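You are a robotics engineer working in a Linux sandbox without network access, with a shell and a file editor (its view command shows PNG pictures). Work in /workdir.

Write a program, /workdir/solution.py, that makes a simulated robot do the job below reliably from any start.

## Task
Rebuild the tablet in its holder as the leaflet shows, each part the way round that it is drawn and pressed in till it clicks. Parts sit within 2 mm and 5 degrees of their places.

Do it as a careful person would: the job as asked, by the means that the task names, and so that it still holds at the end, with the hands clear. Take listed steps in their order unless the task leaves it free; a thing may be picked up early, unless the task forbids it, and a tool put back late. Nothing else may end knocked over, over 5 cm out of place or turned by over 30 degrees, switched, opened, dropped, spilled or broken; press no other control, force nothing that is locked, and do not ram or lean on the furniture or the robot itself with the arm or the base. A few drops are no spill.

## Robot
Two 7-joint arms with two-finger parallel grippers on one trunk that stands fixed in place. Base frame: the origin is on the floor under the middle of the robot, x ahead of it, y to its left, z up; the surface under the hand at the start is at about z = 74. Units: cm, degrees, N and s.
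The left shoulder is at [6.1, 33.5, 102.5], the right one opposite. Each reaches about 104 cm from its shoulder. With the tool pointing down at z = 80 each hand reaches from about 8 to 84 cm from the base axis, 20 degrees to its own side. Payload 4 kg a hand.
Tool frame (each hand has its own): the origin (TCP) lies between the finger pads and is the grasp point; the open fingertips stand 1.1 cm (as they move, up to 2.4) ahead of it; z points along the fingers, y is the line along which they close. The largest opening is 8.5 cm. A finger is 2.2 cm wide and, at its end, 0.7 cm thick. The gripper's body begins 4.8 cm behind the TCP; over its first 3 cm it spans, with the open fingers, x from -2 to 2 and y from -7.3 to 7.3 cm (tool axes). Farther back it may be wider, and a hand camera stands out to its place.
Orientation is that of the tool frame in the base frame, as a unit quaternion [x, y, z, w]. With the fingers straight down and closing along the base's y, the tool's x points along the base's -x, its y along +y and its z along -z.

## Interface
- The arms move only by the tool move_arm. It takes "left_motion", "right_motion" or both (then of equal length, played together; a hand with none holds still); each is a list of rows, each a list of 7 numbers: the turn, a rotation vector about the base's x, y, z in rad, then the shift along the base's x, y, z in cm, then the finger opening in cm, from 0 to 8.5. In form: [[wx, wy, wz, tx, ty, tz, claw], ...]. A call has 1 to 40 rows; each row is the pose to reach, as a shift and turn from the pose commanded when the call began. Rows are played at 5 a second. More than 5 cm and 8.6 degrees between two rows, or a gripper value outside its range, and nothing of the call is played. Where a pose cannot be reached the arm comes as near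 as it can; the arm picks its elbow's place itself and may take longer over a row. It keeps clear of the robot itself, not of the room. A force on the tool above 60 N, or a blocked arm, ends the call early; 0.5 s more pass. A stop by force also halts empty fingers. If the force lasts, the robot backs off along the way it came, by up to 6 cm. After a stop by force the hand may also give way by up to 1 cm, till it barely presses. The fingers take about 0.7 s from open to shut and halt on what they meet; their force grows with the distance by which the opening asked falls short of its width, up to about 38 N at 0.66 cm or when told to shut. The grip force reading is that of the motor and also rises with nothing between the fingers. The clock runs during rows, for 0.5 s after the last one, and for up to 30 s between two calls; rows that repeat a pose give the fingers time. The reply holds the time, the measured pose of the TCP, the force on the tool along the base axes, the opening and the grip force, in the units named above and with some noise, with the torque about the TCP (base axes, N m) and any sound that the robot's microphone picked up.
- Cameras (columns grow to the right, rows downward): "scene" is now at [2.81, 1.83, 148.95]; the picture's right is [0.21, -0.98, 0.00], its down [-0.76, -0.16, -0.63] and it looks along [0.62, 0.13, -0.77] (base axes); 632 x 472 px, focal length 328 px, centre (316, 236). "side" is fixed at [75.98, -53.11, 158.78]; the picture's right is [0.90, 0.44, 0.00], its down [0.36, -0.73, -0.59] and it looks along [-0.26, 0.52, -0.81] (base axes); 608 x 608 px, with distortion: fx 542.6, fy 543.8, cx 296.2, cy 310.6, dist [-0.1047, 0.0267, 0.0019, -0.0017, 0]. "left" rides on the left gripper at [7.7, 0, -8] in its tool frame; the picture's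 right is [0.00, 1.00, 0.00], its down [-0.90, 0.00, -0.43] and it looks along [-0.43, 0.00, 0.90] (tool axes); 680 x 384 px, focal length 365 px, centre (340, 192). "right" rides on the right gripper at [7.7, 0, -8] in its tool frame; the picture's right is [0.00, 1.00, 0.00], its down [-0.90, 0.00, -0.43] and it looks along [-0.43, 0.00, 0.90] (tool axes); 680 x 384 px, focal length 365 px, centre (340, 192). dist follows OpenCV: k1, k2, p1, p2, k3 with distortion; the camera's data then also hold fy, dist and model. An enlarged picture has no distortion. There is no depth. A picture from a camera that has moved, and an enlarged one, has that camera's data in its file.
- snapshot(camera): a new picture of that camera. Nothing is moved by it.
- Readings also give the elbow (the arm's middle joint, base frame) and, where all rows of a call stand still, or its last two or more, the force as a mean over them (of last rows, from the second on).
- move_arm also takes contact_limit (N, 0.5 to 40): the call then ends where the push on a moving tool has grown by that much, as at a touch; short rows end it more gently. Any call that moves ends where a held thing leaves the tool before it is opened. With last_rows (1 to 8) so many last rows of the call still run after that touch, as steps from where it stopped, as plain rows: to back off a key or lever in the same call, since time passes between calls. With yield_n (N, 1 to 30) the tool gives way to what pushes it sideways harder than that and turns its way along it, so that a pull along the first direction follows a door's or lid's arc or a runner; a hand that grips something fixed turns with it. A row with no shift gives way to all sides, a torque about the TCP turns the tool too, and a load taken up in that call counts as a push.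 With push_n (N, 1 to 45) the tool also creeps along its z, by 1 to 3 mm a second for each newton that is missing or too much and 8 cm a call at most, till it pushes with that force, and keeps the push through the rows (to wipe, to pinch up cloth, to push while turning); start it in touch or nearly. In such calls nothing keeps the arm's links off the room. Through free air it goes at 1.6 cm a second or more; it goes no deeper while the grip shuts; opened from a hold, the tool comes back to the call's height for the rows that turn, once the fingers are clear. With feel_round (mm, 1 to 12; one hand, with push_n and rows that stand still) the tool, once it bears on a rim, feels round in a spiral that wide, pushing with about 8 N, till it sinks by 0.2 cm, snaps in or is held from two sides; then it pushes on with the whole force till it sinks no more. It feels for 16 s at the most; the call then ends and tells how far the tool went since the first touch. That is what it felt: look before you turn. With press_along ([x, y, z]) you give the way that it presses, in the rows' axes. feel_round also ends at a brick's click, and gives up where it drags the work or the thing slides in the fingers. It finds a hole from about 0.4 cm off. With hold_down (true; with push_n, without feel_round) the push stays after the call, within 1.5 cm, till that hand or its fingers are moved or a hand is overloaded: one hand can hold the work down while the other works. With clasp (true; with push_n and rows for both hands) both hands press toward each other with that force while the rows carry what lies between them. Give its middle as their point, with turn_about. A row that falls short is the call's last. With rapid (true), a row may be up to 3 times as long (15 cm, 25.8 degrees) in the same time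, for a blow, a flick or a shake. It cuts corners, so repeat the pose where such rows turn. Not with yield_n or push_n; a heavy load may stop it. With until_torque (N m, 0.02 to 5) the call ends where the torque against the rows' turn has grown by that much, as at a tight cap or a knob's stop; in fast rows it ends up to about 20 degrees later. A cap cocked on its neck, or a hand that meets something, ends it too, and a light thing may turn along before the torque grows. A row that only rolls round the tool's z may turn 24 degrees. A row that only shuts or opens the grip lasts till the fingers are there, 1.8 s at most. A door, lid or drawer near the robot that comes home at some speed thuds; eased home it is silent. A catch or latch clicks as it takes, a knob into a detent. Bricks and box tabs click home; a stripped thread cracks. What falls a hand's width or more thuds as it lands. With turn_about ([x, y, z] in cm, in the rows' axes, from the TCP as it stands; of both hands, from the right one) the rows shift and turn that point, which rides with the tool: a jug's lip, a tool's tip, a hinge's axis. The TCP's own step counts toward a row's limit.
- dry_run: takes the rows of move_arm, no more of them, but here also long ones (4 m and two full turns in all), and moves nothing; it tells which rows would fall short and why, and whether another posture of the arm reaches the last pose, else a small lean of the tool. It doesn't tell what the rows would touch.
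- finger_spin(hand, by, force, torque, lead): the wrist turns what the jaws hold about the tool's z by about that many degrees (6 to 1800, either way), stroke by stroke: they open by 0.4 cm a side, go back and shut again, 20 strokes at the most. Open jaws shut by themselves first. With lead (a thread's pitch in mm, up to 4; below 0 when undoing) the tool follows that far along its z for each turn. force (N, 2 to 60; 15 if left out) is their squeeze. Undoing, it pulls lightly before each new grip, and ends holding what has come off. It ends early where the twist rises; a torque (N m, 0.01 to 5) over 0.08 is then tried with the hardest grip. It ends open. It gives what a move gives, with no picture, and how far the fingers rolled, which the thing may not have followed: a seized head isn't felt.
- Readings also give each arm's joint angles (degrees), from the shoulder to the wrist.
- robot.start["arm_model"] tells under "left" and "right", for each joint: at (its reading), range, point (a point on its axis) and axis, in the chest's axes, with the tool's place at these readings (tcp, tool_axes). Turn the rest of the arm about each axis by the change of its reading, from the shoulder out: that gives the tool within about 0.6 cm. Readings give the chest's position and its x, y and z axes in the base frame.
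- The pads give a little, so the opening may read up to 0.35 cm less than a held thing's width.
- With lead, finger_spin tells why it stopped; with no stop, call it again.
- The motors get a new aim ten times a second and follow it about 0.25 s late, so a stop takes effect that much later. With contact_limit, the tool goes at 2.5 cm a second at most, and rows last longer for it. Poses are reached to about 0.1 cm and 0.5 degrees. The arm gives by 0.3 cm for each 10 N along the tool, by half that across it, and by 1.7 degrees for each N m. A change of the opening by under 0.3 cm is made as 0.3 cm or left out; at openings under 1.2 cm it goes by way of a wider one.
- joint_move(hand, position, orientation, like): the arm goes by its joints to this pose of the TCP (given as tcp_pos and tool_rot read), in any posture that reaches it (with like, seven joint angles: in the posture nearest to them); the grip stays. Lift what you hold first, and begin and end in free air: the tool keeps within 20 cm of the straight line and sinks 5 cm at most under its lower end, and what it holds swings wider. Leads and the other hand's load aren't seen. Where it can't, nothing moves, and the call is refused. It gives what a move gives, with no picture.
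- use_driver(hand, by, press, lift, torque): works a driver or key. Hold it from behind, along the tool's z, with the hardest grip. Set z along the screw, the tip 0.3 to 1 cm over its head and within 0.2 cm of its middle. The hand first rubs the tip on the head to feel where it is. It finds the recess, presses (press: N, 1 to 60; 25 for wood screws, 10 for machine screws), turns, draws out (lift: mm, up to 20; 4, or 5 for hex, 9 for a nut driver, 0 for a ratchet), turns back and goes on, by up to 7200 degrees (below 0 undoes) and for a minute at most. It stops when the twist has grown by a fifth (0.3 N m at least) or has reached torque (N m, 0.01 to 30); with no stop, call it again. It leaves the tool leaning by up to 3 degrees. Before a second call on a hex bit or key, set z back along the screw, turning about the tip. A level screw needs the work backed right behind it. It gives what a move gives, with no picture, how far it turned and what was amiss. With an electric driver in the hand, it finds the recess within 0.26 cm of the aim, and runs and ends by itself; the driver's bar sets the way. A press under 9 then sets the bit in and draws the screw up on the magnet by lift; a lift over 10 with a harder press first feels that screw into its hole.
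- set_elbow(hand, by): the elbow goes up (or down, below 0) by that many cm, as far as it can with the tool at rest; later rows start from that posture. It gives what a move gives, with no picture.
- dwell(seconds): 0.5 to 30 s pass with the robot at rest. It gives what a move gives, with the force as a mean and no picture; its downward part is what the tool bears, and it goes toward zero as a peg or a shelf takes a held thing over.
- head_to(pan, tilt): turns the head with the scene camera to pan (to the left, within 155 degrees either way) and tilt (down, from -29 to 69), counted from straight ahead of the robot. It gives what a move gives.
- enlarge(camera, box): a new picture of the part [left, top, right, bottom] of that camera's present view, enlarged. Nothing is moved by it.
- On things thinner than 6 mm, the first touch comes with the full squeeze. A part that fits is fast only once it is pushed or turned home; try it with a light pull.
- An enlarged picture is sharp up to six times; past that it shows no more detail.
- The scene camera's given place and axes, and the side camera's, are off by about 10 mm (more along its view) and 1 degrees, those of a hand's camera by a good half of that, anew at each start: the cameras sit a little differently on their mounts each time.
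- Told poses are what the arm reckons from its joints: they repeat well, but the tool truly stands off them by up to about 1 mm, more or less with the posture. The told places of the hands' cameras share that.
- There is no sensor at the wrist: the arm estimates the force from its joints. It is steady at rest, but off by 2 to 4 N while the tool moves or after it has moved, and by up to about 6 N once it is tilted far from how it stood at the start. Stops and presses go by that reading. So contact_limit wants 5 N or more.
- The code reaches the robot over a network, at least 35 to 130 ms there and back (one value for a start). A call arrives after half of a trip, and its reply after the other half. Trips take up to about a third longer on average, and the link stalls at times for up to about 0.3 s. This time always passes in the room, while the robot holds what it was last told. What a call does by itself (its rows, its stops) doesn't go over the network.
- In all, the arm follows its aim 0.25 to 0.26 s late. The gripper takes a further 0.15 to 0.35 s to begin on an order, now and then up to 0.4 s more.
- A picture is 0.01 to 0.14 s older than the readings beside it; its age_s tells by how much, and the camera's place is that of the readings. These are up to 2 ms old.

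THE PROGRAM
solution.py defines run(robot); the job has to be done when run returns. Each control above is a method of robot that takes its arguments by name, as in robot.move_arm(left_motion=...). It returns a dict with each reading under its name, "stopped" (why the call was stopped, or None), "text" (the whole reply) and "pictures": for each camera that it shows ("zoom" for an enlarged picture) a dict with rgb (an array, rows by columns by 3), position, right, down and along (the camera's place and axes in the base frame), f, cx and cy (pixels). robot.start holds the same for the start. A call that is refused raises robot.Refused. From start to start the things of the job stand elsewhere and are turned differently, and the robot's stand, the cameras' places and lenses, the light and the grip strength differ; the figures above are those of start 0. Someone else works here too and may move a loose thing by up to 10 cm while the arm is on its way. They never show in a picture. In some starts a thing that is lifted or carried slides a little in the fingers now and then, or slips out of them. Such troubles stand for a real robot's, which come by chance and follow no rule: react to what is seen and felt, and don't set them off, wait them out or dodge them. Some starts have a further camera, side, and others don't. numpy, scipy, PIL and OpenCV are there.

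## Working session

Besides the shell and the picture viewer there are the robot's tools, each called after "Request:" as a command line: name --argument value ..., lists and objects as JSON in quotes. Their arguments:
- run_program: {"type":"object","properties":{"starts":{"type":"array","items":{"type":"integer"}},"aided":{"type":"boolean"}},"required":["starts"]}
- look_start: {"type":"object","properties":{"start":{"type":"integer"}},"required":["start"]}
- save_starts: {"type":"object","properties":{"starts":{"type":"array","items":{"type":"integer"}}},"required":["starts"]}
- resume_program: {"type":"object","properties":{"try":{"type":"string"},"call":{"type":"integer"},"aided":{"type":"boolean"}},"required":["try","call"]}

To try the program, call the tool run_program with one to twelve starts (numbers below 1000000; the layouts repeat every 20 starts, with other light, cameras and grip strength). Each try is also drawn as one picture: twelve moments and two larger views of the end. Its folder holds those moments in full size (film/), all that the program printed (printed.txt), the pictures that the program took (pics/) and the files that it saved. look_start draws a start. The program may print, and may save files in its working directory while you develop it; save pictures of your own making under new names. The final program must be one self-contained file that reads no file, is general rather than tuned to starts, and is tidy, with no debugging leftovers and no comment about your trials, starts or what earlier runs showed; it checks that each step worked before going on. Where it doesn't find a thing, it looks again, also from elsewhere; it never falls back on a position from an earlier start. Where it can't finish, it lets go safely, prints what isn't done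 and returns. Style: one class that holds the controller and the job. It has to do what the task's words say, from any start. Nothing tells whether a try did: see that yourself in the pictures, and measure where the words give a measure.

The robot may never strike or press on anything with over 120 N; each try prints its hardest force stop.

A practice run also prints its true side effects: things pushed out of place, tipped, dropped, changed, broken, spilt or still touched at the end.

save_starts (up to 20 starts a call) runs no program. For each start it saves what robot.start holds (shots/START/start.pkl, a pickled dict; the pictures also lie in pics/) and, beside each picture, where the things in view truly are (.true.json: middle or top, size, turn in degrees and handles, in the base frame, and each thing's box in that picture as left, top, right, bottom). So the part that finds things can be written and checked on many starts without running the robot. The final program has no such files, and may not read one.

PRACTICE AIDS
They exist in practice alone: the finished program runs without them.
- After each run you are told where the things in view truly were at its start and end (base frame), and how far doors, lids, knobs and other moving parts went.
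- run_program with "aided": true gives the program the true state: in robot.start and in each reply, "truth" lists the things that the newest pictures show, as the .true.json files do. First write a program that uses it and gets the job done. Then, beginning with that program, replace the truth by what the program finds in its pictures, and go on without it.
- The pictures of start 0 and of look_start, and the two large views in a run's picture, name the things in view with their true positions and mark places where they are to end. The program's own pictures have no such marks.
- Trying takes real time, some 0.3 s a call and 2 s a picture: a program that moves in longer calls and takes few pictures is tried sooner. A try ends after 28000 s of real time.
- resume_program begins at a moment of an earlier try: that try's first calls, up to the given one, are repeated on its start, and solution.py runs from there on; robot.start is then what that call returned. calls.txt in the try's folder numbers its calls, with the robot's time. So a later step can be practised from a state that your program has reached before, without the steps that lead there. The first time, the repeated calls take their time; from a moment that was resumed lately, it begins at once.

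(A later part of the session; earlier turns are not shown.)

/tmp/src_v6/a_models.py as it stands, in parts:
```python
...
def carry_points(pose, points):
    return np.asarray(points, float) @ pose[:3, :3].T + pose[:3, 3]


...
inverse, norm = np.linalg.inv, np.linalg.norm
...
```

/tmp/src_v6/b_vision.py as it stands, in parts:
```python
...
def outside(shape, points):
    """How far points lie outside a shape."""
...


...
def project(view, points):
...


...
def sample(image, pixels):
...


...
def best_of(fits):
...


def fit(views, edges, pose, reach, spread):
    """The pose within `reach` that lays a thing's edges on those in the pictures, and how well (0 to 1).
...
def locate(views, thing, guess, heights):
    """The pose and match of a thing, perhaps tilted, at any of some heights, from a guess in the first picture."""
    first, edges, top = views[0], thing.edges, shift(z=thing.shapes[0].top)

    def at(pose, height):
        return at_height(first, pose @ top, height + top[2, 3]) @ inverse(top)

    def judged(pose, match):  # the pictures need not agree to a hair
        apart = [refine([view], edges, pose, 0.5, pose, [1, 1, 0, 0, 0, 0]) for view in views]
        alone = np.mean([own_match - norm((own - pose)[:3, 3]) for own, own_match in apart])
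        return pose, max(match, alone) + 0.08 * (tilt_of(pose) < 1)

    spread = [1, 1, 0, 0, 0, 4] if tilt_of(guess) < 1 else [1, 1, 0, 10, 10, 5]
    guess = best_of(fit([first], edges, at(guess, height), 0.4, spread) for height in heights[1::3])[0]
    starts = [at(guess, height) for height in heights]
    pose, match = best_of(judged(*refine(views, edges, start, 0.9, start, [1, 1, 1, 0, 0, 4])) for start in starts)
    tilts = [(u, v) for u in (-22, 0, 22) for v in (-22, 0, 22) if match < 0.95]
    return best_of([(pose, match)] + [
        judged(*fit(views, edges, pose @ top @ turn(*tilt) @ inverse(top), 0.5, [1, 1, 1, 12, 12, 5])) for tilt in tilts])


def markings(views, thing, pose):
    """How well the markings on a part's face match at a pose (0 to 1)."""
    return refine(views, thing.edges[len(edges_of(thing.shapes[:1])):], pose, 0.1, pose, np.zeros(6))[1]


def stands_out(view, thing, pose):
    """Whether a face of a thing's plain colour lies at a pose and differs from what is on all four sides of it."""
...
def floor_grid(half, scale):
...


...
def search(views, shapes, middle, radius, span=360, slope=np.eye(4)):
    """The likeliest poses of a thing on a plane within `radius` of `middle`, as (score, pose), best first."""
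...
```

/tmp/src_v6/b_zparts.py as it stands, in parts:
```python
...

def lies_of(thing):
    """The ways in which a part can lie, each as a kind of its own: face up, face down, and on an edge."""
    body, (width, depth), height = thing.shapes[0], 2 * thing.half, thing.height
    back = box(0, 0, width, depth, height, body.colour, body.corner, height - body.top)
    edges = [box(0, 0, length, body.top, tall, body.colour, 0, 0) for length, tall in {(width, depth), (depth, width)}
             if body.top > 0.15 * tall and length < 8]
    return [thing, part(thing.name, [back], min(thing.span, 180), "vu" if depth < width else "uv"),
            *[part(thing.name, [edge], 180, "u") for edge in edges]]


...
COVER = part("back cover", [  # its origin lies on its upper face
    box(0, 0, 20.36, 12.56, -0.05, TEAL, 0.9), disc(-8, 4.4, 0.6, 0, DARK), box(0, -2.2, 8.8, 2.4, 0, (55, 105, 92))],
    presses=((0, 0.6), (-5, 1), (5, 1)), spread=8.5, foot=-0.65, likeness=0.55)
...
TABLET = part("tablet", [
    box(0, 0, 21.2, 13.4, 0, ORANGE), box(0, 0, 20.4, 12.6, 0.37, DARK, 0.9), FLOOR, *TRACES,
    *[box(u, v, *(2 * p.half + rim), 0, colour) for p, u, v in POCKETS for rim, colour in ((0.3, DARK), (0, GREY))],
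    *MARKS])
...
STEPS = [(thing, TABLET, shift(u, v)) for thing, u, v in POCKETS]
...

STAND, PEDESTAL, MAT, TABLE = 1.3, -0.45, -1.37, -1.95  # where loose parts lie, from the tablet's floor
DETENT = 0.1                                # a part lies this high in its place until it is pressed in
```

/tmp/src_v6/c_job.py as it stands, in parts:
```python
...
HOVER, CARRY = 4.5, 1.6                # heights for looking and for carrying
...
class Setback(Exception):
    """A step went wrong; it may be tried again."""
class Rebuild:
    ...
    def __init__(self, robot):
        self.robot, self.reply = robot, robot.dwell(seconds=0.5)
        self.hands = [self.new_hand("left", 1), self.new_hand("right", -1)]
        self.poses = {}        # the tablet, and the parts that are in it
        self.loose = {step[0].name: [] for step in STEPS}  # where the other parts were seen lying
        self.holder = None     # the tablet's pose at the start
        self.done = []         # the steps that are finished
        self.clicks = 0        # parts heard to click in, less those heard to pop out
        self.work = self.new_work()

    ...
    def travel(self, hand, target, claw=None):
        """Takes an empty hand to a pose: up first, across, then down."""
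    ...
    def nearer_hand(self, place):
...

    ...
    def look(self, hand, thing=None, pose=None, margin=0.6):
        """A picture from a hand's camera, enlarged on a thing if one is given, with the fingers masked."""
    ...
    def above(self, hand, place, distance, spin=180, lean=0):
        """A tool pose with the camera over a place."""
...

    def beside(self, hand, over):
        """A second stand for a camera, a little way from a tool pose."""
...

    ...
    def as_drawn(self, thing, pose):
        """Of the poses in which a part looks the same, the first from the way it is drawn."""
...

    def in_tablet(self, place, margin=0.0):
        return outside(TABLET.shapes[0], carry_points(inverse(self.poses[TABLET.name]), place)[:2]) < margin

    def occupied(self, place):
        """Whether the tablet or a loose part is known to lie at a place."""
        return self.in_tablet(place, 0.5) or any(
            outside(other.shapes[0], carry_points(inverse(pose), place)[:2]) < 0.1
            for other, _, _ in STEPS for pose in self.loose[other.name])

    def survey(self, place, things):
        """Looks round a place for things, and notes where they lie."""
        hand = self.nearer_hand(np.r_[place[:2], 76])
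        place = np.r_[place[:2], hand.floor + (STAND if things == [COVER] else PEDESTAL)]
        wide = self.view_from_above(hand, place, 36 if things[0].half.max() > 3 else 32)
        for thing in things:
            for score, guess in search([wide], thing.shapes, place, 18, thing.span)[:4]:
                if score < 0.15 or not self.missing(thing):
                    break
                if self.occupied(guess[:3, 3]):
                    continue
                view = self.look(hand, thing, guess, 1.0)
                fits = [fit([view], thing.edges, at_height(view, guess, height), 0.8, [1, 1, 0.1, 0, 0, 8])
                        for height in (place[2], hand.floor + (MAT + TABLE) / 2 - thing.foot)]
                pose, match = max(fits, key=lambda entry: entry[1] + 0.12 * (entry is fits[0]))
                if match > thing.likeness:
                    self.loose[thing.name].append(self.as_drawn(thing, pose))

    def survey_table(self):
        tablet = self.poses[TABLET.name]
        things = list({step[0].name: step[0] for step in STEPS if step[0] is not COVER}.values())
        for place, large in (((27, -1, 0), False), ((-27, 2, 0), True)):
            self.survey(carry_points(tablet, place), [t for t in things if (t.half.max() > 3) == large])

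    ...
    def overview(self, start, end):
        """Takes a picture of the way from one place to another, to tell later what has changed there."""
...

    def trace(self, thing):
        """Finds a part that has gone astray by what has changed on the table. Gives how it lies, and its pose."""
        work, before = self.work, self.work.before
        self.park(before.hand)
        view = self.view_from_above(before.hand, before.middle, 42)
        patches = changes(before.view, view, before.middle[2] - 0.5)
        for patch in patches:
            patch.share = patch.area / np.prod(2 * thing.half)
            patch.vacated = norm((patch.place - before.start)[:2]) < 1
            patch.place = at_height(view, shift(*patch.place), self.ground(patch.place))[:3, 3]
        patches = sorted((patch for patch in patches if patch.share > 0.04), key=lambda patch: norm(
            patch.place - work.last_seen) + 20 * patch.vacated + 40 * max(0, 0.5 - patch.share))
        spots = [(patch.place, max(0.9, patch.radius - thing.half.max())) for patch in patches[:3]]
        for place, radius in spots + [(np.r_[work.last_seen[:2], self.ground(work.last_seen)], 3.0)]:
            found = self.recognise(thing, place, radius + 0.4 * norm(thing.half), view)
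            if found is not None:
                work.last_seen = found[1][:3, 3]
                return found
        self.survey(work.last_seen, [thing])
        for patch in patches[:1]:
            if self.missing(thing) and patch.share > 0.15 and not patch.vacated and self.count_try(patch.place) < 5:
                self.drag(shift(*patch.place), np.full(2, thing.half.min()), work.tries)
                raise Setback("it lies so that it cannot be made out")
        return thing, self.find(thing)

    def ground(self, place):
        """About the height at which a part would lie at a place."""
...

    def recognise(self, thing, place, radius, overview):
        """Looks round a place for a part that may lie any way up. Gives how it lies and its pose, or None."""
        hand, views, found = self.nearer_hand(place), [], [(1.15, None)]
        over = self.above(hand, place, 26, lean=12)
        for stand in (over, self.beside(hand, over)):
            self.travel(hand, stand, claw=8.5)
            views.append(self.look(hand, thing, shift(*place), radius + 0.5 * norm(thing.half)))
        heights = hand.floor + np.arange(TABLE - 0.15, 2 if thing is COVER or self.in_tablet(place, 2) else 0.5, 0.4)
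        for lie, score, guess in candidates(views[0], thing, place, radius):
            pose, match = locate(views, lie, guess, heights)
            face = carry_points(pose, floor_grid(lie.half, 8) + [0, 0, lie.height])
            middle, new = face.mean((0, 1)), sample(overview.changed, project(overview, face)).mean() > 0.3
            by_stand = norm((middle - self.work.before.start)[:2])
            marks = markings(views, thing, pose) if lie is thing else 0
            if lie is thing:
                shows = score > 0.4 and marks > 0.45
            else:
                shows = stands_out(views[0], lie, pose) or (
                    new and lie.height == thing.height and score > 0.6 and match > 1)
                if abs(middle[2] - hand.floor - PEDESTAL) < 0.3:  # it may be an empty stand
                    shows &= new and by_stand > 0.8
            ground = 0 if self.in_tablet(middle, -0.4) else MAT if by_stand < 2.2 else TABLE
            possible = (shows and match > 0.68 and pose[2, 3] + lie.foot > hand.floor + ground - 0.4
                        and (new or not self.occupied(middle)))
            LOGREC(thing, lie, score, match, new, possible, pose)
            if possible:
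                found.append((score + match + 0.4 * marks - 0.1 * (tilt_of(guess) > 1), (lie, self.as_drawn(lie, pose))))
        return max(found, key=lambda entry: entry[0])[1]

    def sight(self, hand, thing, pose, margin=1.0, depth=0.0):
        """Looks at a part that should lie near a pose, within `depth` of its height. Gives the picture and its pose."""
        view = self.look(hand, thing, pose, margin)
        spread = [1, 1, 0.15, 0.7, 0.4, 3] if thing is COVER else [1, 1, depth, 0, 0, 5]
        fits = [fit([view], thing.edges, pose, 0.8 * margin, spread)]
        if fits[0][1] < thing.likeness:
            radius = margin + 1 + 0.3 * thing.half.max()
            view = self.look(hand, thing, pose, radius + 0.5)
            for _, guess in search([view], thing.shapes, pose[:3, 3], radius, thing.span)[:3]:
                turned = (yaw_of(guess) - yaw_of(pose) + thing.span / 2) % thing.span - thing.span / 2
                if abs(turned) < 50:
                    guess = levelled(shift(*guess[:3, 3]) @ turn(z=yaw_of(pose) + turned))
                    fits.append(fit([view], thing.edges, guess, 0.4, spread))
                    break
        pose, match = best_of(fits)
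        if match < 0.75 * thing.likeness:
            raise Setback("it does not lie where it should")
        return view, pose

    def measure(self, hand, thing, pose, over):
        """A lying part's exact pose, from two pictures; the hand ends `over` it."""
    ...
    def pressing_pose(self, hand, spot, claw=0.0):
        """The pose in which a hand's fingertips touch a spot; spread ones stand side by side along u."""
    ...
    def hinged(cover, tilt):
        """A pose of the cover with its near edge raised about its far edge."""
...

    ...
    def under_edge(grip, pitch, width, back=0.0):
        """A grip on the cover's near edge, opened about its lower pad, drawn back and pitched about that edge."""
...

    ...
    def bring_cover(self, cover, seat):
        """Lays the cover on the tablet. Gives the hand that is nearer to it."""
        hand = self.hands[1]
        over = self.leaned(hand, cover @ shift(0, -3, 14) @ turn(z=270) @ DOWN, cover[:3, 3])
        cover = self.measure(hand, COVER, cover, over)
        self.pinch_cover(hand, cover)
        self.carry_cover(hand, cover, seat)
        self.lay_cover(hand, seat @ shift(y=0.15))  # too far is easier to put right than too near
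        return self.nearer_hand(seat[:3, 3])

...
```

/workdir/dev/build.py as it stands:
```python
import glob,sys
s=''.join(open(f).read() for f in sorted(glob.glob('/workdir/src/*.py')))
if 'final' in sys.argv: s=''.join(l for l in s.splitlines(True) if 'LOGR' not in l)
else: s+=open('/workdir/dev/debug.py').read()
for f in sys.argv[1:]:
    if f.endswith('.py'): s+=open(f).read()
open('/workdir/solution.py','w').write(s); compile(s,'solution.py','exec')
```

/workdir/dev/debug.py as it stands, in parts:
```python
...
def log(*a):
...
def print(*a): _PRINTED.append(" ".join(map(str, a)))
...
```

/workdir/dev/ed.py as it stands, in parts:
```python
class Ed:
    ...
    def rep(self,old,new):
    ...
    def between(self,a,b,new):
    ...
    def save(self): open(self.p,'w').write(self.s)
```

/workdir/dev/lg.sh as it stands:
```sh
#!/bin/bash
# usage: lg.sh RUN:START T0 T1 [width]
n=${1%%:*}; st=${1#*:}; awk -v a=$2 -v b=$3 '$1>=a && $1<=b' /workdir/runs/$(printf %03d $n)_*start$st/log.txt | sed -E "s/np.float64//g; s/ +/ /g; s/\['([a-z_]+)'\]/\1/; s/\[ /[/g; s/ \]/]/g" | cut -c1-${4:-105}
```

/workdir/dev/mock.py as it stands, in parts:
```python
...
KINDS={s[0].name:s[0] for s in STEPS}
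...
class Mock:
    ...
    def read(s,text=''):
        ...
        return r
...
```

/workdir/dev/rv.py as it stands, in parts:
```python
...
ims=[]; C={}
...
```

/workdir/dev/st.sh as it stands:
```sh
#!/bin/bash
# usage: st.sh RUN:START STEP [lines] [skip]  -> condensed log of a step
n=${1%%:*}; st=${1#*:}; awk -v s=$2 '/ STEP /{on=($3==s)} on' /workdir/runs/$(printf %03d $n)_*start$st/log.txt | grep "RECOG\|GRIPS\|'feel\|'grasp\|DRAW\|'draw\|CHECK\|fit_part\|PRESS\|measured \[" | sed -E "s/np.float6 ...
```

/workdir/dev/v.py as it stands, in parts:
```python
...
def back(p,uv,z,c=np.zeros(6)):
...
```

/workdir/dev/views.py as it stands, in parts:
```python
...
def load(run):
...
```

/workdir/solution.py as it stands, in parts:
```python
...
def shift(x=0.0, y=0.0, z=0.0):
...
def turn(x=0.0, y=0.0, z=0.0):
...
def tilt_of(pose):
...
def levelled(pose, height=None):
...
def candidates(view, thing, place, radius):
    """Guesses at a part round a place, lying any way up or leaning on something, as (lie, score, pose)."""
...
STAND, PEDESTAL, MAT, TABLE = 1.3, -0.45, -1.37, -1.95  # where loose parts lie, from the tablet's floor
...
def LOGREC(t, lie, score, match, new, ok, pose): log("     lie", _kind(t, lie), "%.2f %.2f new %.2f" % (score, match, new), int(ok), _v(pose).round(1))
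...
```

Request:
run_program --starts '[141,144,147,152]' --aided true

```text
start 141: the program ran to its end; ended at 1986 s after 1225 calls; force stops 0; side effects: none; picture: runs/037_start141/film.png
truly, at the start (base frame, cm): main board middle [66.3, 23.0, 75.7], turned -91.0 degrees; large camera middle [59.7, -21.0, 75.8], turned -83.0 degrees; small camera middle [56.1, -33.0, 75.8], turned -83.0 degrees; card reader middle [62.6, -37.5, 75.7], turned 13.0 degrees; vibration motor middle [49.6, -28.5, 75.7], turned -78.0 degrees; headphone socket middle [54.1, -22.0, 75.8], turned -77.0 degrees; charging board middle [50.6, -34.0, 75.7], turned -78.0 degrees; antenna module middle [60.7, -26.5, 75.7], turned 10.0 degrees; loudspeaker middle [48.6, -23.0, 75.8], turned -79.0 degrees; loudspeaker middle [51.6, -39.5, 75.8], turned -77.0 degrees; tablet battery middle [57.8, 28.0, 75.7], turned -90.0 degrees; tablet battery middle [57.6, 18.4, 75.7], turned -90.0 degrees; wide shield middle [61.6, -32.0, 75.7], turned 11.0 degrees; small shield middle [57.1, -38.5, 75.7], turned -83.0 degrees; back cover middle [78.3, -28.9, 77.0], turned -114.0 degrees; camera window middle [55.1, -27.5, 75.7], turned -82.0 degrees
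truly, at the end (base frame, cm): main board middle [69.2, -2.1, 76.2], turned -90.0 degrees; large camera middle [69.4, 5.1, 76.3], turned 90.0 degrees; small camera middle [69.5, -8.9, 76.2], turned 90.0 degrees; card reader middle [66.9, 5.1, 76.2], turned -89.0 degrees; vibration motor middle [64.5, 5.1, 76.2], turned 107.0 degrees; headphone socket middle [69.5, -11.3, 76.2], turned -90.0 degrees; charging board middle [66.6, -11.1, 76.2], turned -89.0 degrees; antenna module middle [64.1, -10.9, 76.2], turned -90.0 degrees; loudspeaker middle [61.2, -10.9, 76.3], turned -90.0 degrees; loudspeaker middle [61.2, 5.1, 76.3], turned -89.0 degrees; tablet battery middle [57.8, 28.0, 75.7], turned -90.0 degrees; tablet battery middle [57.6, 18.4, 75.7], turned -90.0 degrees; wide shield middle [69.2, 0.5, 76.3], turned -90.0 degrees; small shield middle [69.2, -3.5, 76.3], turned -90.0 degrees; back cover middle [78.3, -28.9, 77.0], turned -114.0 degrees; camera window middle [55.3, -27.5, 75.7], turned -83.0 degrees
21 lines; [] ['Not fitted: back cover, white plate, camera window']

start 144: the program ran to its end; ended at 1817 s after 1147 calls; force stops 0; side effects: none; picture: runs/037_start144/film.png
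truly, at the start (base frame, cm): main board middle [67.8, 30.0, 75.7], turned -75.0 degrees; large camera middle [50.1, -20.5, 75.8], turned -62.0 degrees; small camera middle [51.1, -32.9, 75.8], turned -62.0 degrees; card reader middle [58.8, -34.9, 75.7], turned 34.0 degrees; vibration motor middle [43.4, -31.0, 75.7], turned -57.0 degrees; headphone socket middle [45.3, -23.3, 75.8], turned -56.0 degrees; charging board middle [46.3, -35.8, 75.7], turned -57.0 degrees; antenna module middle [53.0, -25.3, 75.7], turned 31.0 degrees; loudspeaker middle [40.5, -26.2, 75.8], turned -58.0 degrees; loudspeaker middle [49.2, -40.6, 75.8], turned -56.0 degrees; tablet battery middle [58.2, 32.4, 75.7], turned -74.0 degrees; tablet battery middle [60.7, 23.1, 75.7], turned -73.0 degrees; wide shield middle [55.9, -30.1, 75.7], turned 32.0 degrees; small shield middle [54.0, -37.7, 75.7], turned -62.0 degrees; back cover middle [77.6, -29.9, 77.0], turned -116.0 degrees; camera window middle [48.2, -28.1, 75.7], turned -61.0 degrees
truly, at the end (base frame, cm): main board middle [64.2, -2.2, 76.2], turned -90.0 degrees; large camera middle [64.4, 5.0, 76.3], turned 90.0 degrees; small camera middle [64.5, -9.0, 76.2], turned -90.0 degrees; card reader middle [61.9, 5.0, 76.2], turned -90.0 degrees; vibration motor middle [59.5, 5.0, 76.2], turned 54.0 degrees; headphone socket middle [64.5, -11.4, 76.2], turned -90.0 degrees; charging board middle [61.6, -11.2, 76.2], turned -89.0 degrees; antenna module middle [59.1, -11.0, 76.2], turned -90.0 degrees; loudspeaker middle [56.2, -11.0, 76.3], turned -90.0 degrees; loudspeaker middle [56.2, 5.0, 76.3], turned -89.0 degrees; tablet battery middle [58.2, 32.4, 75.7], turned -74.0 degrees; tablet battery middle [60.7,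 23.1, 75.7], turned -73.0 degrees; wide shield middle [64.2, 0.4, 76.3], turned -90.0 degrees; small shield middle [64.2, -3.6, 76.3], turned -90.0 degrees; back cover middle [77.6, -29.9, 77.0], turned -116.0 degrees; camera window middle [49.5, -28.1, 75.7], turned -65.0 degrees
20 lines; [] ['Not fitted: back cover, white plate, camera window']

start 147: the program ran to its end; ended at 3171 s after 1910 calls; force stops 0; side effects: none; picture: runs/037_start147/film.png
truly, at the start (base frame, cm): main board middle [72.1, 28.0, 75.7], turned -94.0 degrees; large camera middle [57.4, -18.7, 75.8], turned -61.0 degrees; small camera middle [58.4, -31.2, 75.8], turned -62.0 degrees; card reader middle [66.1, -33.0, 75.7], turned 35.0 degrees; vibration motor middle [50.7, -29.3, 75.7], turned -57.0 degrees; headphone socket middle [52.6, -21.6, 75.8], turned -56.0 degrees; charging board middle [53.7, -34.1, 75.7], turned -57.0 degrees; antenna module middle [60.3, -23.5, 75.7], turned 31.0 degrees; loudspeaker middle [47.8, -24.5, 75.8], turned -58.0 degrees; loudspeaker middle [56.6, -38.9, 75.8], turned -55.0 degrees; tablet battery middle [63.9, 33.4, 75.7], turned -92.0 degrees; tablet battery middle [63.3, 23.8, 75.7], turned -92.0 degrees; wide shield middle [63.2, -28.3, 75.7], turned 32.0 degrees; small shield middle [61.4, -36.0, 75.7], turned -61.0 degrees; back cover middle [85.7, -23.4, 77.0], turned -73.0 degrees; camera window middle [55.5, -26.4, 75.7], turned -61.0 degrees
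truly, at the end (base frame, cm): main board middle [64.2, 2.8, 76.2], turned -90.0 degrees; large camera middle [64.4, 10.0, 76.3], turned -90.0 degrees; card reader middle [61.9, 10.0, 76.2], turned -90.0 degrees; vibration motor middle [59.5, 10.0, 76.2], turned -89.0 degrees; headphone socket middle [64.5, -6.4, 76.2], turned -90.0 degrees; charging board middle [61.6, -6.2, 76.2], turned -90.0 degrees; antenna module middle [59.1, -6.0, 76.2], turned -90.0 degrees; loudspeaker middle [56.2, 10.0, 76.3], turned -90.0 degrees; loudspeaker middle [64.4, 1.9, 76.7], turned 180.0 degrees; tablet battery middle [63.9, 33.4, 75.7], turned -92.0 degrees; tablet battery middle [63.3, 23.8, 75.7], turned -92.0 degrees; wide shield middle [64.2, 5.4, 76.3], turned -90.0 degrees; small shield middle [63.3, -35.4, 75.4], turned -78.0 degrees; back cover middle [85.7, -23.4, 77.0], turned -73.0 degrees; camera window middle [55.9, -26.2, 75.7], turned -60.0 degrees; stand plate middle [55.2, 29.1, 75.7], turned -93.0 degrees
47 lines; ['GAVE UP small shield', 'GAVE UP loudspeaker'] ['Not fitted: back cover, white plate, camera window']

start 152: the program ran to its end; ended at 1808 s after 1152 calls; force stops 0; side effects: none; picture: runs/037_start152/film.png
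truly, at the start (base frame, cm): main board middle [74.3, 28.1, 75.7], turned -87.0 degrees; large camera middle [57.4, -20.4, 75.8], turned -100.0 degrees; small camera middle [50.5, -30.8, 75.8], turned -100.0 degrees; card reader middle [55.3, -37.1, 75.7], turned -4.0 degrees; vibration motor middle [45.6, -24.6, 75.7], turned -96.0 degrees; headphone socket middle [51.9, -19.7, 75.8], turned -95.0 degrees; charging board middle [44.9, -30.1, 75.7], turned -96.0 degrees; antenna module middle [56.7, -26.0, 75.7], turned -8.0 degrees; loudspeaker middle [46.3, -19.0, 75.8], turned -96.0 degrees; loudspeaker middle [44.2, -35.7, 75.8], turned -94.0 degrees; tablet battery middle [65.5, 32.5, 75.7], turned -86.0 degrees; tablet battery middle [66.0, 22.9, 75.7], turned -86.0 degrees; wide shield middle [56.0, -31.5, 75.7], turned -7.0 degrees; small shield middle [49.8, -36.4, 75.7], turned -100.0 degrees; back cover middle [73.9, -28.3, 77.0], turned -114.0 degrees; camera window middle [51.2, -25.3, 75.7], turned -100.0 degrees
truly, at the end (base frame, cm): main board middle [64.2, 2.8, 76.2], turned -90.0 degrees; large camera middle [64.4, 10.0, 76.3], turned -180.0 degrees; small camera middle [64.5, -4.0, 76.2], turned -90.0 degrees; card reader middle [61.9, 10.0, 76.2], turned -89.0 degrees; vibration motor middle [59.5, 10.0, 76.2], turned -94.0 degrees; headphone socket middle [64.5, -6.4, 76.2], turned -90.0 degrees; charging board middle [61.6, -6.2, 76.2], turned -90.0 degrees; antenna module middle [59.1, -6.0, 76.2], turned -89.0 degrees; loudspeaker middle [56.2, -6.0, 76.3], turned -90.0 degrees; loudspeaker middle [56.2, 10.0, 76.3], turned -90.0 degrees; tablet battery middle [65.5, 32.5, 75.7], turned -86.0 degrees; tablet battery middle [66.0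, 22.9, 75.7], turned -86.0 degrees; wide shield middle [64.2, 5.4, 76.3], turned -90.0 degrees; small shield middle [64.2, 1.4, 76.3], turned -90.0 degrees; back cover middle [73.9, -28.3, 77.0], turned -114.0 degrees; camera window middle [50.8, -25.2, 75.7], turned -100.0 degrees
21 lines; [] ['Not fitted: back cover, white plate, camera window']
```

```bash
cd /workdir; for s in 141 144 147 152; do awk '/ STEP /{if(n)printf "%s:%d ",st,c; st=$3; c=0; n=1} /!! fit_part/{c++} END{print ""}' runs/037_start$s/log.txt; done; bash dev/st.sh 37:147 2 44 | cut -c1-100
```

```text
0:0 1:2 2:1 3:1 4:3 5:4 6:3 7:2 8:1 9:1 10:1 
0:0 1:1 2:1 3:2 4:1 5:2 6:2 7:2 8:1 9:2 10:1 
0:0 1:1 2:12 3:2 4:3 5:3 6:1 7:3 8:1 9:4 10:2 
0:0 1:1 2:1 3:2 4:1 5:2 6:2 7:3 8:1 9:2 10:4 
 296.0 measured [61.35 -35.92 75.48 0 0 -61.51] z-floor -0.46 match 0.97
 299.0 [feel] r err [0.04 0 0.01] F [0 1.4 -1.1] w 2.76 0.1
 300.8 [grasp] r err [0.04 -0.01 0.01] F [-0.1 1.2 -1.1] w 2.0 19.7
 302.2 [grasp] r err [0.02 0.02 0.01] F [-1.3 -0.3 -0.8] w 2.0 20.0
 305.9 !! dropped on purpose
 320.1 REC UP [62.44 -36.29 75.42 -19.65 33.44 -59.01] truth [[62.6 -36.3 75.6] -66.0 39]
 320.1 GRIPS 0 [v+0.8 v+0.0 u+0.8 u+0.0 v-0.8 u-0.8]
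 341.9 [feel] r err [0 0 0.] F [0 -2. 0.2] w 2.76 0.2
 343.3 [grasp] r err [0 -0.11 0.24] F [-0.3 -1.3 4.2] w 1.24 0.6
 343.3 !! the grip missed it
 360.4 REC UP [57.42 -38.66 74.62 0  0  36.13] truth [[63.3 -35.7 75.4] -75.0 40]
 360.4 GRIPS 0 [v+0.8 u-0.8 v+0.0 u+0.0 u+0.8 v-0.8]
 385.7 [feel] r err [0.02 0.06 0.29] F [-1.2 -0.2 5.2] w 2.84 0.4
 387.6 [grasp] r err [-0.01 0.14 0.2] F [-1.6 0.5 4.6] w 2.2 48.0
 389.0 [grasp] r err [0 -0.04 -0.01] F [-0.2 -0.6 -1.2] w 2.2 47.7
 411.3 !! it does not lie flat where it was seen
 435.4 REC UP [47.93 6.19 74.08 24.23 8.56 -18.93] truth [[63.3 -35.7 75.4] -75.0 40]
 435.4 GRIPS 0 [u+0.0 v+0.0 v-0.8 v+0.8 u-0.8 u+0.8]
 451.3 [feel] l err [0 0 0.] F [-0.4 1.5 3.1] w 3.2 0.0
 452.6 [grasp] l err [0.07 -0.05 0.17] F [-0.6 1.5 6.8] w 3.0 50.9
 452.6 !! the grip missed it
 476.1 REC UP [48.04 5.98 73.89 25.19 -0.68 -17.61] truth [[63.3 -35.7 75.4] -75.0 40]
 476.1 GRIPS 1 [u+0.0 u-0.8 u+0.8 v+0.0 v-0.8 v+0.8]
 491.8 [feel] l err [0 0 0.] F [-0.1 0.6 2.8] w 3.08 0.0
 493.1 [grasp] l err [0 -0.04 0.17] F [-1.4 0.6 5.9] w 3.0 51.0
 493.1 !! the grip missed it
 516.8 REC DOWN [48.17 5.94 74.24 0  0  -17.48] truth [[63.3 -35.7 75.4] -75.0 40]
 516.8 GRIPS 2 [v+0.0 v-0.8 v+0.8 u+0.0 u-0.8 u+0.8]
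 525.4 [draw] l err [0.01 0.01 -0.] F [2.7 0.3 1.8] w 0.0 40.9
 529.0 [feel] l err [0.02 -0.04 0.33] F [0.4 2.9 8.2] w 0.0 40.5
 529.9 [draw] l err [0.04 -0.06 0.48] F [0.1 3.1 12.3] w 0.0 41.0
 533.1 [draw] l err [0.39 0.11 0.48] F [5.3 3.7 7.5] w 0.0 40.4
 534.8 DRAW [-1.84 -1.84] 0.5
 534.8 !! it had to be drawn clear
 557.9 REC UP [46.24 4.26 74.16 23.63 7.97 -17.24] truth [[63.3 -35.7 75.4] -75.0 40]
 557.9 GRIPS 0 [u+0.0 v+0.0 u-0.8 v-0.8 v+0.8 u+0.8]
 573.8 [feel] l err [0 0 0.] F [-0.7 1.9 3.7] w 3.2 0.1
 575.1 [grasp] l err [0.01 -0.02 0.18] F [-1.7 2.4 7.7] w 3.0 50.7
 575.1 !! the grip missed it
 599.0 REC UP [46.4  4.25 74.55 16.08 0.12 -15.38] truth [[63.3 -35.7 75.4] -75.0 40]
 599.0 GRIPS 1 [v+0.0 u+0.0 v-0.8 v+0.8 u-0.8 u+0.8]
 615.1 [feel] l err [-0.03 0.04 0.09] F [-0.3 4. 3.] w 3.08 0.0
 616.9 [grasp] l err [-0.04 0.03 0.11] F [-0.2 4.1 4.2] w 3.0 49.8
 616.9 !! the grip missed it
```

```bash
cd /workdir && bash dev/lg.sh 37:147 343 361 | grep "changes\|lie\|RECOG" | cut -c1-170; python3 dev/rv.py 37:147 321 37:147 361
```

```text
 356.2 changes [(37.0, [57.2, -36.2]), (24.4, [66.2, -26.8]), (2.3, [47.2, -21.7]), (2.2, [56.2, -26.2]),
 360.4 lie UP 0.65 0.97 new 1.00 1 [57.4 -38.7 74.6 0. 0. 36.1]
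 360.4 lie UP 0.50 0.79 new 1.00 1 [61.8 -36. 75.4 0. -0. 104.5]
 360.4 lie DOWN 0.66 1.05 new 1.00 1 [57. -39. 74.3 0. -0. 36.]
 360.4 lie DOWN 0.51 0.92 new 1.00 0 [62. -35.9 75. 0. 0. 117.2]
 360.4 lie EDGE 0.64 0.91 new 0.00 1 [55.1 -35.3 75.1 -0. -0. 34.2]
 360.4 lie EDGE 0.61 1.07 new 1.00 0 [62.6 -35.9 74. -0. -0. 104.6]
 360.4 lie EDGE 0.70 0.92 new 0.00 1 [55. -35.3 74.9 0. 0. 34.2]
 360.4 lie EDGE 0.65 0.94 new 0.00 1 [55. -35.3 74.9 0. 0. 34.6]
 360.4 lie UP 0.65 0.90 new 0.00 0 [56.5 -39.3 75. -18.5 39.4 32.4]
 360.4 lie UP 0.60 0.91 new 1.00 1 [57.2 -39. 74. -34.3 -7.7 35.9]
 360.4 RECOGNISE [56.87 -36.69 74.4] ('UP', array([57.42, -38.66, 74.62, 0. , 0. , 36.13])) truth [([63.3
```

View /workdir/dev/a.png

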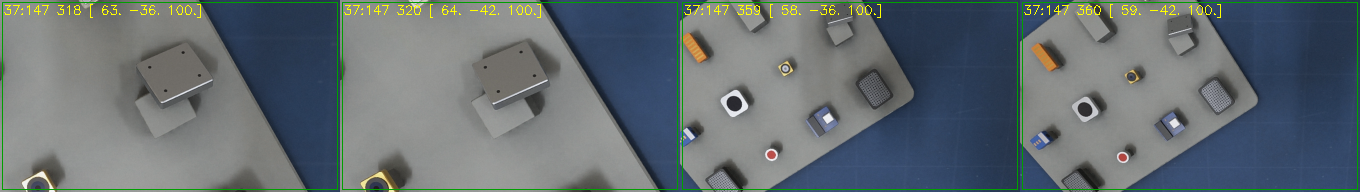

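```bash
cd /workdir && cat > /tmp/e4.py <<'EOF'
exec(open('/workdir/dev/ed.py').read())
e=Ed('/workdir/src/c_job.py')
e.between('    def occupied(self, place):','    def survey(self','''    def loose_near(self, place, margin):
        """The loose parts that are known to lie within a margin of a place, with their poses."""
        return [(thing, pose) for thing in KINDS for pose in self.loose[thing.name] if covers(thing, pose, place, margin)]

    def occupied(self, place):
        return self.in_tablet(place, 0.5) or bool(self.loose_near(place, 0.1))

    def shows_other(self, view, place):
        """Whether another loose part, perhaps shifted a little, is what a picture shows at a place."""
        for other, known in self.loose_near(place, 2):
            guess = search([view], other.shapes, known[:3, 3], 2, other.span)[0][1]
            pose, match = fit([view], other.edges, guess, 0.4, [1, 1, 0, 0, 0, 5])
            if match > 0.75 and covers(other, pose, place, 0.1):
                return True
        return False

''')
e.rep('''        return outside(TABLET.shapes[0], carry_points(inverse(self.poses[TABLET.name]), place)[:2]) < margin
''','''        return covers(TABLET, self.poses[TABLET.name], place, margin)
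''')
e.rep('''        things = list({step[0].name: step[0] for step in STEPS if step[0] is not COVER}.values())
''','''        things = [thing for thing in KINDS if thing is not COVER]
''')
e.rep("self.loose = {step[0].name: [] for step in STEPS}  # where the other parts were seen lying","self.loose = {thing.name: [] for thing in KINDS}  # where the other parts were seen lying")
e.rep('''                        and (new or not self.occupied(middle)))
''','''                        and (new or not self.occupied(middle)) and not self.shows_other(views[0], middle))
''')
e.between('        patches = sorted((patch for patch','            found = self.recognise(','''            patch.doubt = (norm(patch.place - work.last_seen) + 20 * (patch.vacated or patch.share > 5)
                           + 40 * max(0, 0.5 - patch.share))
        patches = sorted((patch for patch in patches if patch.share > 0.04), key=lambda patch: patch.doubt)
        spots = [(patch.doubt, patch.place, max(0.9, patch.radius - thing.half.max())) for patch in patches[:3]]
        spots.append((20, np.r_[work.last_seen[:2], self.ground(work.last_seen)], 3.0))
        for _, place, radius in sorted(spots, key=lambda spot: spot[0]):
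''')
e.save()
Ed('/workdir/src/b_zparts.py').rep('''
STAND, PEDESTAL''','''KINDS = list({thing.name: thing for thing, _, _ in STEPS}.values())

STAND, PEDESTAL''').rep('''def lies_of(''','''def covers(thing, pose, place, margin):
    """Whether a place is within a margin of a thing's footprint."""
    return outside(thing.shapes[0], carry_points(inverse(pose), place)[:2]) < margin


def lies_of(''').save()
EOF
python3 /tmp/e4.py; python3 dev/build.py /tmp/p_att.py && timeout 550 python3 dev/mock.py 13 slip=5 row=20 last=6 | tail -3; for s in 141:5 152:10 147:9; do echo == $s; bash dev/st.sh 37:${s%:*} ${s#*:} 60 | grep "REC\|!!" | cut -c1-100; done
```

```text
0 lines; [] []
== 141:5
 814.0 !! dropped on purpose
 829.5 REC DOWN [47.8  -28.86 74.47 0  0  -90.] truth [[47.8 -28.8 74.8] -66.0 180]
 893.9 !! it had to be turned over
 916.4 REC DOWN [51.46 -6.91 73.88 0  0  -90.] truth [[51.5 -6.9 74.2] 119.0 180]
 979.4 !! it had to be turned over
1001.8 REC EDGE [53.49 -2.29 73.81 0  0  -24.44] truth [[53.4 -2.3 74.6] 157.0 90]
1058.9 !! it had to be turned over
1084.3 REC UP [51.75 -6.57 73.98 0  0  -90.] truth [[51.8 -6.6 74.2] 109.0 0]
== 152:10
1498.4 !! dropped on purpose
1513.5 REC UP [42.7  -37.48 76.21 0  0  -95.34] truth [[46.0 -18.9 75.8] -96.0 0 [42.6 -37.2 75.4] -
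1535.8 !! the grip missed it
1553.1 REC UP [42.7  -37.46 76.47 0  0  -95.52] truth [[46.0 -18.9 75.8] -96.0 0 [42.6 -37.2 75.4] -
1575.2 !! the grip missed it
1592.5 REC UP [42.72 -37.22 75.29 24.32 19.58 -96.47] truth [[46.0 -18.9 75.8] -96.0 0 [42.7 -37.3 7
1613.5 !! it had to be drawn clear
1628.3 REC UP [42.69 -37.21 75.15 23.03 19.69 -96.44] truth [[46.0 -18.9 75.8] -96.0 0 [42.7 -37.3 7
== 147:9
1996.5 !! dropped on purpose
2011.6 REC DOWN [51.12 -19.75 74.58 0  0  -24.64] truth [[51.1 -19.7 74.9] 156.0 180]
2027.8 !! there is no room for the fingers
2042.2 REC DOWN [51.09 -19.74 74.58 0  0  -24.54] truth [[51.1 -19.7 74.9] 156.0 180]
2101.4 !! it had to be turned over
2132.5 REC UP [47.54 6.09 73.95 0  0  165.51] truth [[47.5 6.1 74.3] 166.0 0]
2144.4 !! it does not lie where it should
2167.2 REC UP [45.51 14.25 74.04 0  0  165.25] truth [[45.5 14.2 74.3] 165.0 0]Traceback (most recent call last):
  File "solution.py", line 1603, in run
  File "solution.py", line 1600, in main
  File "solution.py", line 1500, in _i
  File "solution.py", line 561, in __init__
AttributeError: 'str' object has no attribute 'name'

During handling of the above exception, another exception occurred:

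Traceback (most recent call last):
  File "solution.py", line 1605, in run
  File "solution.py", line 1485, in log
AttributeError: 'NoneType' object has no attribute 'reply'

During handling of the above exception, another exception occurred:

Traceback (most recent call last):
  File "/workdir/dev/mock.py", line 92, in <module>
    m=Mock(int(sys.argv[1])); 'last' in F and STEPS.__setitem__(slice(int(F['last']),-3),[]); run(m); print=builtins.print; print(*_PRINTED,sep='\n'); print('seated',sum(p.seated for p in m.parts),'of',len(m.parts),'t',m.t)
                                                                                              ~~~^^^
  File "solution.py", line 1608, in run
  File "solution.py", line 1485, in log
AttributeError: 'NoneType' object has no attribute 'reply'
```

```bash
cd /workdir && sed -i 's/\bKINDS\b/MKINDS/g' dev/mock.py && cat > /tmp/e5.py <<'EOF'
exec(open('/workdir/dev/ed.py').read())
e=Ed('/workdir/src/c_job.py')
e.rep("self.in_tablet(place, 2) else 0.5, 0.4)","self.in_tablet(place, 2) else 0, 0.4)")
e.rep('''            possible = (shows and match > 0.68 and pose[2, 3] + lie.foot > hand.floor + ground - 0.4
''','''            possible = (shows and match > 0.68 and hand.floor + ground - 0.4 < pose[2, 3] + lie.foot < heights[-1] + 0.25
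''').save()
EOF
python3 /tmp/e5.py; python3 dev/build.py /tmp/p_att.py && timeout 550 python3 dev/mock.py 13 slip=5 row=20 last=6 | tail -3; grep -h "coverfit\|truth\|done \|DRAW" runs/036_start48/log.txt | awk '$1>785 && $1<823' | cut -c1-150 | head -20
```

```text
small shield: it slipped out of the fingers
The tablet is rebuilt.
seated 9 of 17 t 548.3999999999911
 787.9   done carry_cover [('right', array([  -0.  ,    0.32,    6.59,    0.  , -127.28, -127.28]))]
 791.5    truth [([60.1, -3.0, 78.6], -89.0, 15)]
 791.5    coverfit [ 60.02  -3.03  78.77 -12.15  11.61 -87.98] 0.98
 791.5    coverfit [ 60.59  -3.04  79.03  -7.09  10.   -88.48] 0.63
 802.2   done lay_cover []
 813.1    truth [([61.1, -3.0, 76.8], -90.0, 1)]
 813.1    coverfit [ 61.11  -3.    77.08  -1.17   1.02 -89.73] 1.00
 821.8   DRAW [-1.14 -0.02] 0.35
 822.8    truth [([60.3, -3.0, 76.6], -89.0, 1)]
 822.8    coverfit [ 60.33  -2.97  76.89   0.22  -0.55 -89.18] 0.99
```

```bash
cd /workdir && cat > dev/slips.py <<'EOF'
# natural slip-outs by run: step, number of the grip in the run, time
import glob,re,sys
for d in sorted(glob.glob('/workdir/runs/0*_start*')):
    if int(d.split('/')[-1][:3])<int(sys.argv[1]): continue
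    try: L=open(d+'/log.txt').read().split('\n')
    except OSError: continue
    step='';n=0;forced=False;ev=[];sl=0
    for l in L:
        if ' STEP ' in l: step=l.split()[2]; forced=False
        if '  held [' in l or 'done pinch' in l: n+=1
        if 'FORCED' in l: forced=True
        if ' slid ' in l and max(abs(float(x)) for x in re.search(r'\[(.*?)\]',l)[1].split()[:2])>0.08: sl+=1
        if '!! fit_part' in l:
            if ('left the tool' in l or 'slipped' in l) and not forced: ev.append('s%s/g%d/t%d'%(step,n,float(l.split()[0])))
            forced=False
    if ev or len(sys.argv)>2: print(d.split('/')[-1],'grips',n,'slides',sl,*ev)
EOF
python3 dev/slips.py 22 | cut -c1-140; ls -d runs/0{22,23,24,25,26,29,31,36}_start* | wc -l
```

```text
022_start9 grips 1 slides 0 s0/g1/t176
024_start0 grips 18 slides 0 s4/g5/t298 s6/g8/t435
024_start9 grips 26 slides 1 s2/g4/t246 s13/g20/t1155 s13/g21/t1180 s13/g22/t1204 s13/g23/t1265
028_start0 grips 35 slides 3 s2/g11/t607
030_start11 grips 30 slides 1 s4/g7/t920 s12/g20/t2790
030_start12 grips 41 slides 3 s1/g3/t412 s1/g4/t510 s5/g13/t1192 s5/g14/t1268
031_start39 grips 24 slides 0 s6/g13/t689
033_start101 grips 36 slides 17 s3/g7/t2964 s13/g29/t8963 s16/g34/t10991
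033_start106 grips 32 slides 12 s1/g2/t576 s1/g4/t834 s4/g9/t3028 s13/g25/t4677
033_start113 grips 37 slides 9 s0/g1/t207 s0/g2/t275 s0/g2/t400 s0/g2/t529 s6/g17/t3376
035_start126 grips 33 slides 17 s14/g30/t2549 s15/g32/t2737
036_start41 grips 18 slides 2 s10/g11/t620
036_start42 grips 18 slides 5 s1/g1/t194
036_start44 grips 19 slides 4 s13/g14/t725 s13/g15/t784
38
```

```bash
cd /workdir && awk '$1>2530 && $1<2640' runs/035_start126/log.txt | grep "!!\|done \|RECOG\|truth \[\|DRAW\|measured \[\|changes" | cut -c1-170 | sed -E 's/ +/ /g' | head -24
```

```text
2533.3 truth [([96.5, -13.5, 77.0], -114.0, 0)]
2534.6 truth [([96.5, -13.5, 77.0], -114.0, 0)]
2534.6 measured [ 96.6 -13.58 77.35 0.19 0.22 -114.42] z-floor 1.35 match 0.94
2546.3 done pinch_cover [('right', array([ -0. , 0.32, 6.59, 0. , -127.28, -127.28]))]
2549.3 !! play the right arm stopped: stopped in row 5 (right hand): the held thing left the tool; the commanded pose is now the measured one
2549.3 !! fit_part the right arm stopped: stopped in row 5 (right hand): the held thing left the tool; the commanded pose is now the measured one
2575.0 changes [(44.3, [89.3, -13.8]), (2.9, [91.6, -16.0]), (0.7, [67.3, 1.8]), (0.1, [76.3, 11.1])]
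2577.6 truth [([95.8, -13.8, 77.0], -114.0, 0)]
2579.0 truth [([95.8, -13.8, 77.0], -114.0, 0)]
2579.0 RECOGNISE [ 89.55 -13.98 74.45] None truth [([95.8, -13.8, 77.0], -114.0, 0)]
2582.1 truth [([95.8, -13.8, 77.0], -114.0, 0)]
2583.4 truth [([95.8, -13.8, 77.0], -114.0, 0)]
2583.4 RECOGNISE [ 90.24 -13.65 74.45] None truth [([95.8, -13.8, 77.0], -114.0, 0)]
2586.8 truth [([95.8, -13.8, 77.0], -114.0, 0)]
2590.0 truth [([95.8, -13.8, 77.0], -114.0, 0)]
2591.3 truth [([95.8, -13.8, 77.0], -114.0, 0)]
2591.3 measured [ 95.85 -13.86 77.29 0.32 0.34 -115.03] z-floor 1.30 match 0.93
2602.4 done pinch_cover [('right', array([ -0. , 0.32, 6.59, 0. , -127.28, -127.28]))]
2613.3 done carry_cover [('right', array([ -0. , 0.32, 6.59, 0. , -127.28, -127.28]))]
2616.9 truth [([69.9, 11.6, 78.6], -91.0, 15)]
2627.9 done lay_cover []
```

```bash
cd /workdir && cp -r src /tmp/src_v6b && python3 dev/build.py final && awk 'length>120{print FILENAME":"FNR": "length}' src/*.py; python3 -m pyflakes solution.py 2>&1 | head -3; python3 - <<'EOF'
import ast,re
s=open('/workdir/solution.py').read(); t=ast.parse(s)
names=[n.name for n in ast.walk(t) if isinstance(n,ast.FunctionDef)]+[x.id for n in t.body if isinstance(n,ast.Assign) for tt in n.targets for x in ast.walk(tt) if isinstance(x,ast.Name)]
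print([n for n in names if len(re.findall(r'\b'+n+r'\b',s))<2], len(s.split('\n')))
EOF
awk 'length>120' src/*.py
```

```text
src/b_vision.py:174: 122
src/c_job.py:337: 122
src/c_job.py:450: 121
src/c_job.py:454: 121
src/c_job.py:754: 125
src/c_job.py:760: 122
src/c_job.py:798: 121
src/c_job.py:842: 130
src/c_job.py:852: 121
src/c_job.py:876: 122
src/c_job.py:894: 121
python3.13: No module named pyflakes
['__init__'] 1476
        judged(*fit(views, edges, pose @ top @ turn(*tilt) @ inverse(top), 0.5, [1, 1, 1, 12, 12, 5])) for tilt in tilts])
        return [(thing, pose) for thing in KINDS for pose in self.loose[thing.name] if covers(thing, pose, place, margin)]
            possible = (shows and match > 0.68 and hand.floor + ground - 0.4 < pose[2, 3] + lie.foot < heights[-1] + 0.25
                found.append((score + match + 0.4 * marks - 0.1 * (tilt_of(guess) > 1), (lie, self.as_drawn(lie, pose))))
        over = shift(z=HOVER + 2 * (thing is COVER)) @ self.pressing_pose(hand, levelled(pose) @ shift(z=thing.height), claw)
        """Looks at a part near a pose: where it and its place are, how far it is off and turned, and if it is face up."""
                stir = [shift(x, y) @ aim for x, y in 0.2 * np.array([(1, 0), (0, 1), (-1, 0), (0, -1)]) if load[2] > 24]
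            rows.append((self.hinged(cover, 16 * share) @ self.under_edge(grip, pitch, width), width - 0.4 if width > 1.6 else 0))
        stations = [levelled(cover, height), shift(*back[:2, 3] - cover[:2, 3] + [3, 0]) @ levelled(cover, height), back]
            rows.append((self.hinged(seat, 9.5 - 6 * share) @ self.under_edge(grip, 32 + 8 * share, 3, share * depth), 3))
        """Gets a part to its place from wherever it is. Gives the hand at work, and the pose if it lay there already."""
```

```bash
cd /workdir && cat > /tmp/e6.py <<'EOF'
exec(open('/workdir/dev/ed.py').read())
Ed('/workdir/src/b_vision.py').between('    tilts = [(u, v) for u in (-22','def markings','''    tilted = [pose @ top @ turn(u, v) @ inverse(top) for u in (-22, 0, 22) for v in (-22, 0, 22) if match < 0.95]
    return best_of([(pose, match)] + [judged(*fit(views, edges, start, 0.5, [1, 1, 1, 12, 12, 5])) for start in tilted])


''').save()
e=Ed('/workdir/src/c_job.py')
e.rep('''        return [(thing, pose) for thing in KINDS for pose in self.loose[thing.name] if covers(thing, pose, place, margin)]
''','''        return [(thing, pose) for thing in KINDS for pose in self.loose[thing.name]
                if covers(thing, pose, place, margin)]
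''')
e.between('    def recognise(self','    def sight(self','''    def recognise(self, thing, place, radius, overview):
        """Looks round a place for a part that may lie any way up. Gives how it lies and its pose, or None."""
        hand, views, found = self.nearer_hand(place), [], [(1.15, None)]
        over = self.above(hand, place, 26, lean=12)
        for stand in (over, self.beside(hand, over)):
            self.travel(hand, stand, claw=8.5)
            views.append(self.look(hand, thing, shift(*place), radius + 0.5 * norm(thing.half)))
        heights = hand.floor + np.arange(TABLE - 0.15, 2 if thing is COVER or self.in_tablet(place, 2) else 0, 0.4)
        for lie, score, guess in candidates(views[0], thing, place, radius):
            pose, match = locate(views, lie, guess, heights)
            face = carry_points(pose, floor_grid(lie.half, 8) + [0, 0, lie.height])
            middle, new = face.mean((0, 1)), sample(overview.changed, project(overview, face)).mean() > 0.3
            by_stand = norm((middle - self.work.before.start)[:2])
            marks = markings(views, thing, pose) if lie is thing else 0
            if lie is thing:
                shows = score > 0.4 and marks > 0.45
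            else:
                clear_back = lie.height == thing.height and new and score > 0.6 and match > 1
                empty_stand = abs(middle[2] - hand.floor - PEDESTAL) < 0.3 and (by_stand < 0.8 or not new)
                shows = (clear_back or stands_out(views[0], lie, pose)) and not empty_stand
            ground = hand.floor + (0 if self.in_tablet(middle, -0.4) else MAT if by_stand < 2.2 else TABLE)
            possible = (shows and match > 0.68 and ground - 0.4 < pose[2, 3] + lie.foot < heights[-1] + 0.25
                        and (new or not self.occupied(middle)) and not self.shows_other(views[0], middle))
            LOGREC(thing, lie, score, match, new, possible, pose)
            if possible:
                merit = score + match + 0.4 * marks - 0.1 * (tilt_of(guess) > 1)
                found.append((merit, (lie, self.as_drawn(lie, pose))))
        return max(found, key=lambda entry: entry[0])[1]

''')
e.rep('''        over = shift(z=HOVER + 2 * (thing is COVER)) @ self.pressing_pose(hand, levelled(pose) @ shift(z=thing.height), claw)
''','''        touch = self.pressing_pose(hand, levelled(pose) @ shift(z=thing.height), claw)
        over = shift(z=HOVER + 2 * (thing is COVER)) @ touch
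''')
e.rep('"""Looks at a part near a pose: where it and its place are, how far it is off and turned, and if it is face up."""','"""Looks at a part near a pose. Gives where it and its place are, how it is off, and if it is face up."""')
e.rep('''                stir = [shift(x, y) @ aim for x, y in 0.2 * np.array([(1, 0), (0, 1), (-1, 0), (0, -1)]) if load[2] > 24]
''','''                stir = [shift(x, y) @ aim for x, y in ((0.2, 0), (0, 0.2), (-0.2, 0), (0, -0.2)) if load[2] > 24]
''')
e.rep('''            rows.append((self.hinged(cover, 16 * share) @ self.under_edge(grip, pitch, width), width - 0.4 if width > 1.6 else 0))
''','''            claw = width - 0.4 if width > 1.6 else 0
            rows.append((self.hinged(cover, 16 * share) @ self.under_edge(grip, pitch, width), claw))
''')
e.rep('''        stations = [levelled(cover, height), shift(*back[:2, 3] - cover[:2, 3] + [3, 0]) @ levelled(cover, height), back]
''','''        raised = levelled(cover, height)
        stations = [raised, shift(*back[:2, 3] - cover[:2, 3] + [3, 0]) @ raised, back]
''')
e.rep('''            rows.append((self.hinged(seat, 9.5 - 6 * share) @ self.under_edge(grip, 32 + 8 * share, 3, share * depth), 3))
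''','''            drawn_back = self.under_edge(grip, 32 + 8 * share, 3, share * depth)
            rows.append((self.hinged(seat, 9.5 - 6 * share) @ drawn_back, 3))
''')
e.rep('"""Gets a part to its place from wherever it is. Gives the hand at work, and the pose if it lay there already."""','"""Gets a part to its place from wherever it is. Gives the hand at work, and its pose if it lay there."""')
e.rep('''        cover = self.measure(hand, COVER, cover, over)
''','''        cover = self.measure(hand, COVER, cover, over)
        if cover[2, 3] < hand.floor + STAND - 0.6:
            raise Setback("it lies too low for a finger to get under it")
''')
e.save()
EOF
python3 /tmp/e6.py; awk 'length>120' src/*.py; python3 dev/build.py /tmp/p_att.py && timeout 550 python3 dev/mock.py 15 slip=4 row=16 lie=1 | tail -4; cp -r src /tmp/src_v7; python3 dev/build.py final; grep -c LOGR solution.py
```

```text
large camera: it lies so that it cannot be made out
GAVE UP large camera
The tablet is rebuilt.
seated 16 of 17 t 956.6000000000538
0
```

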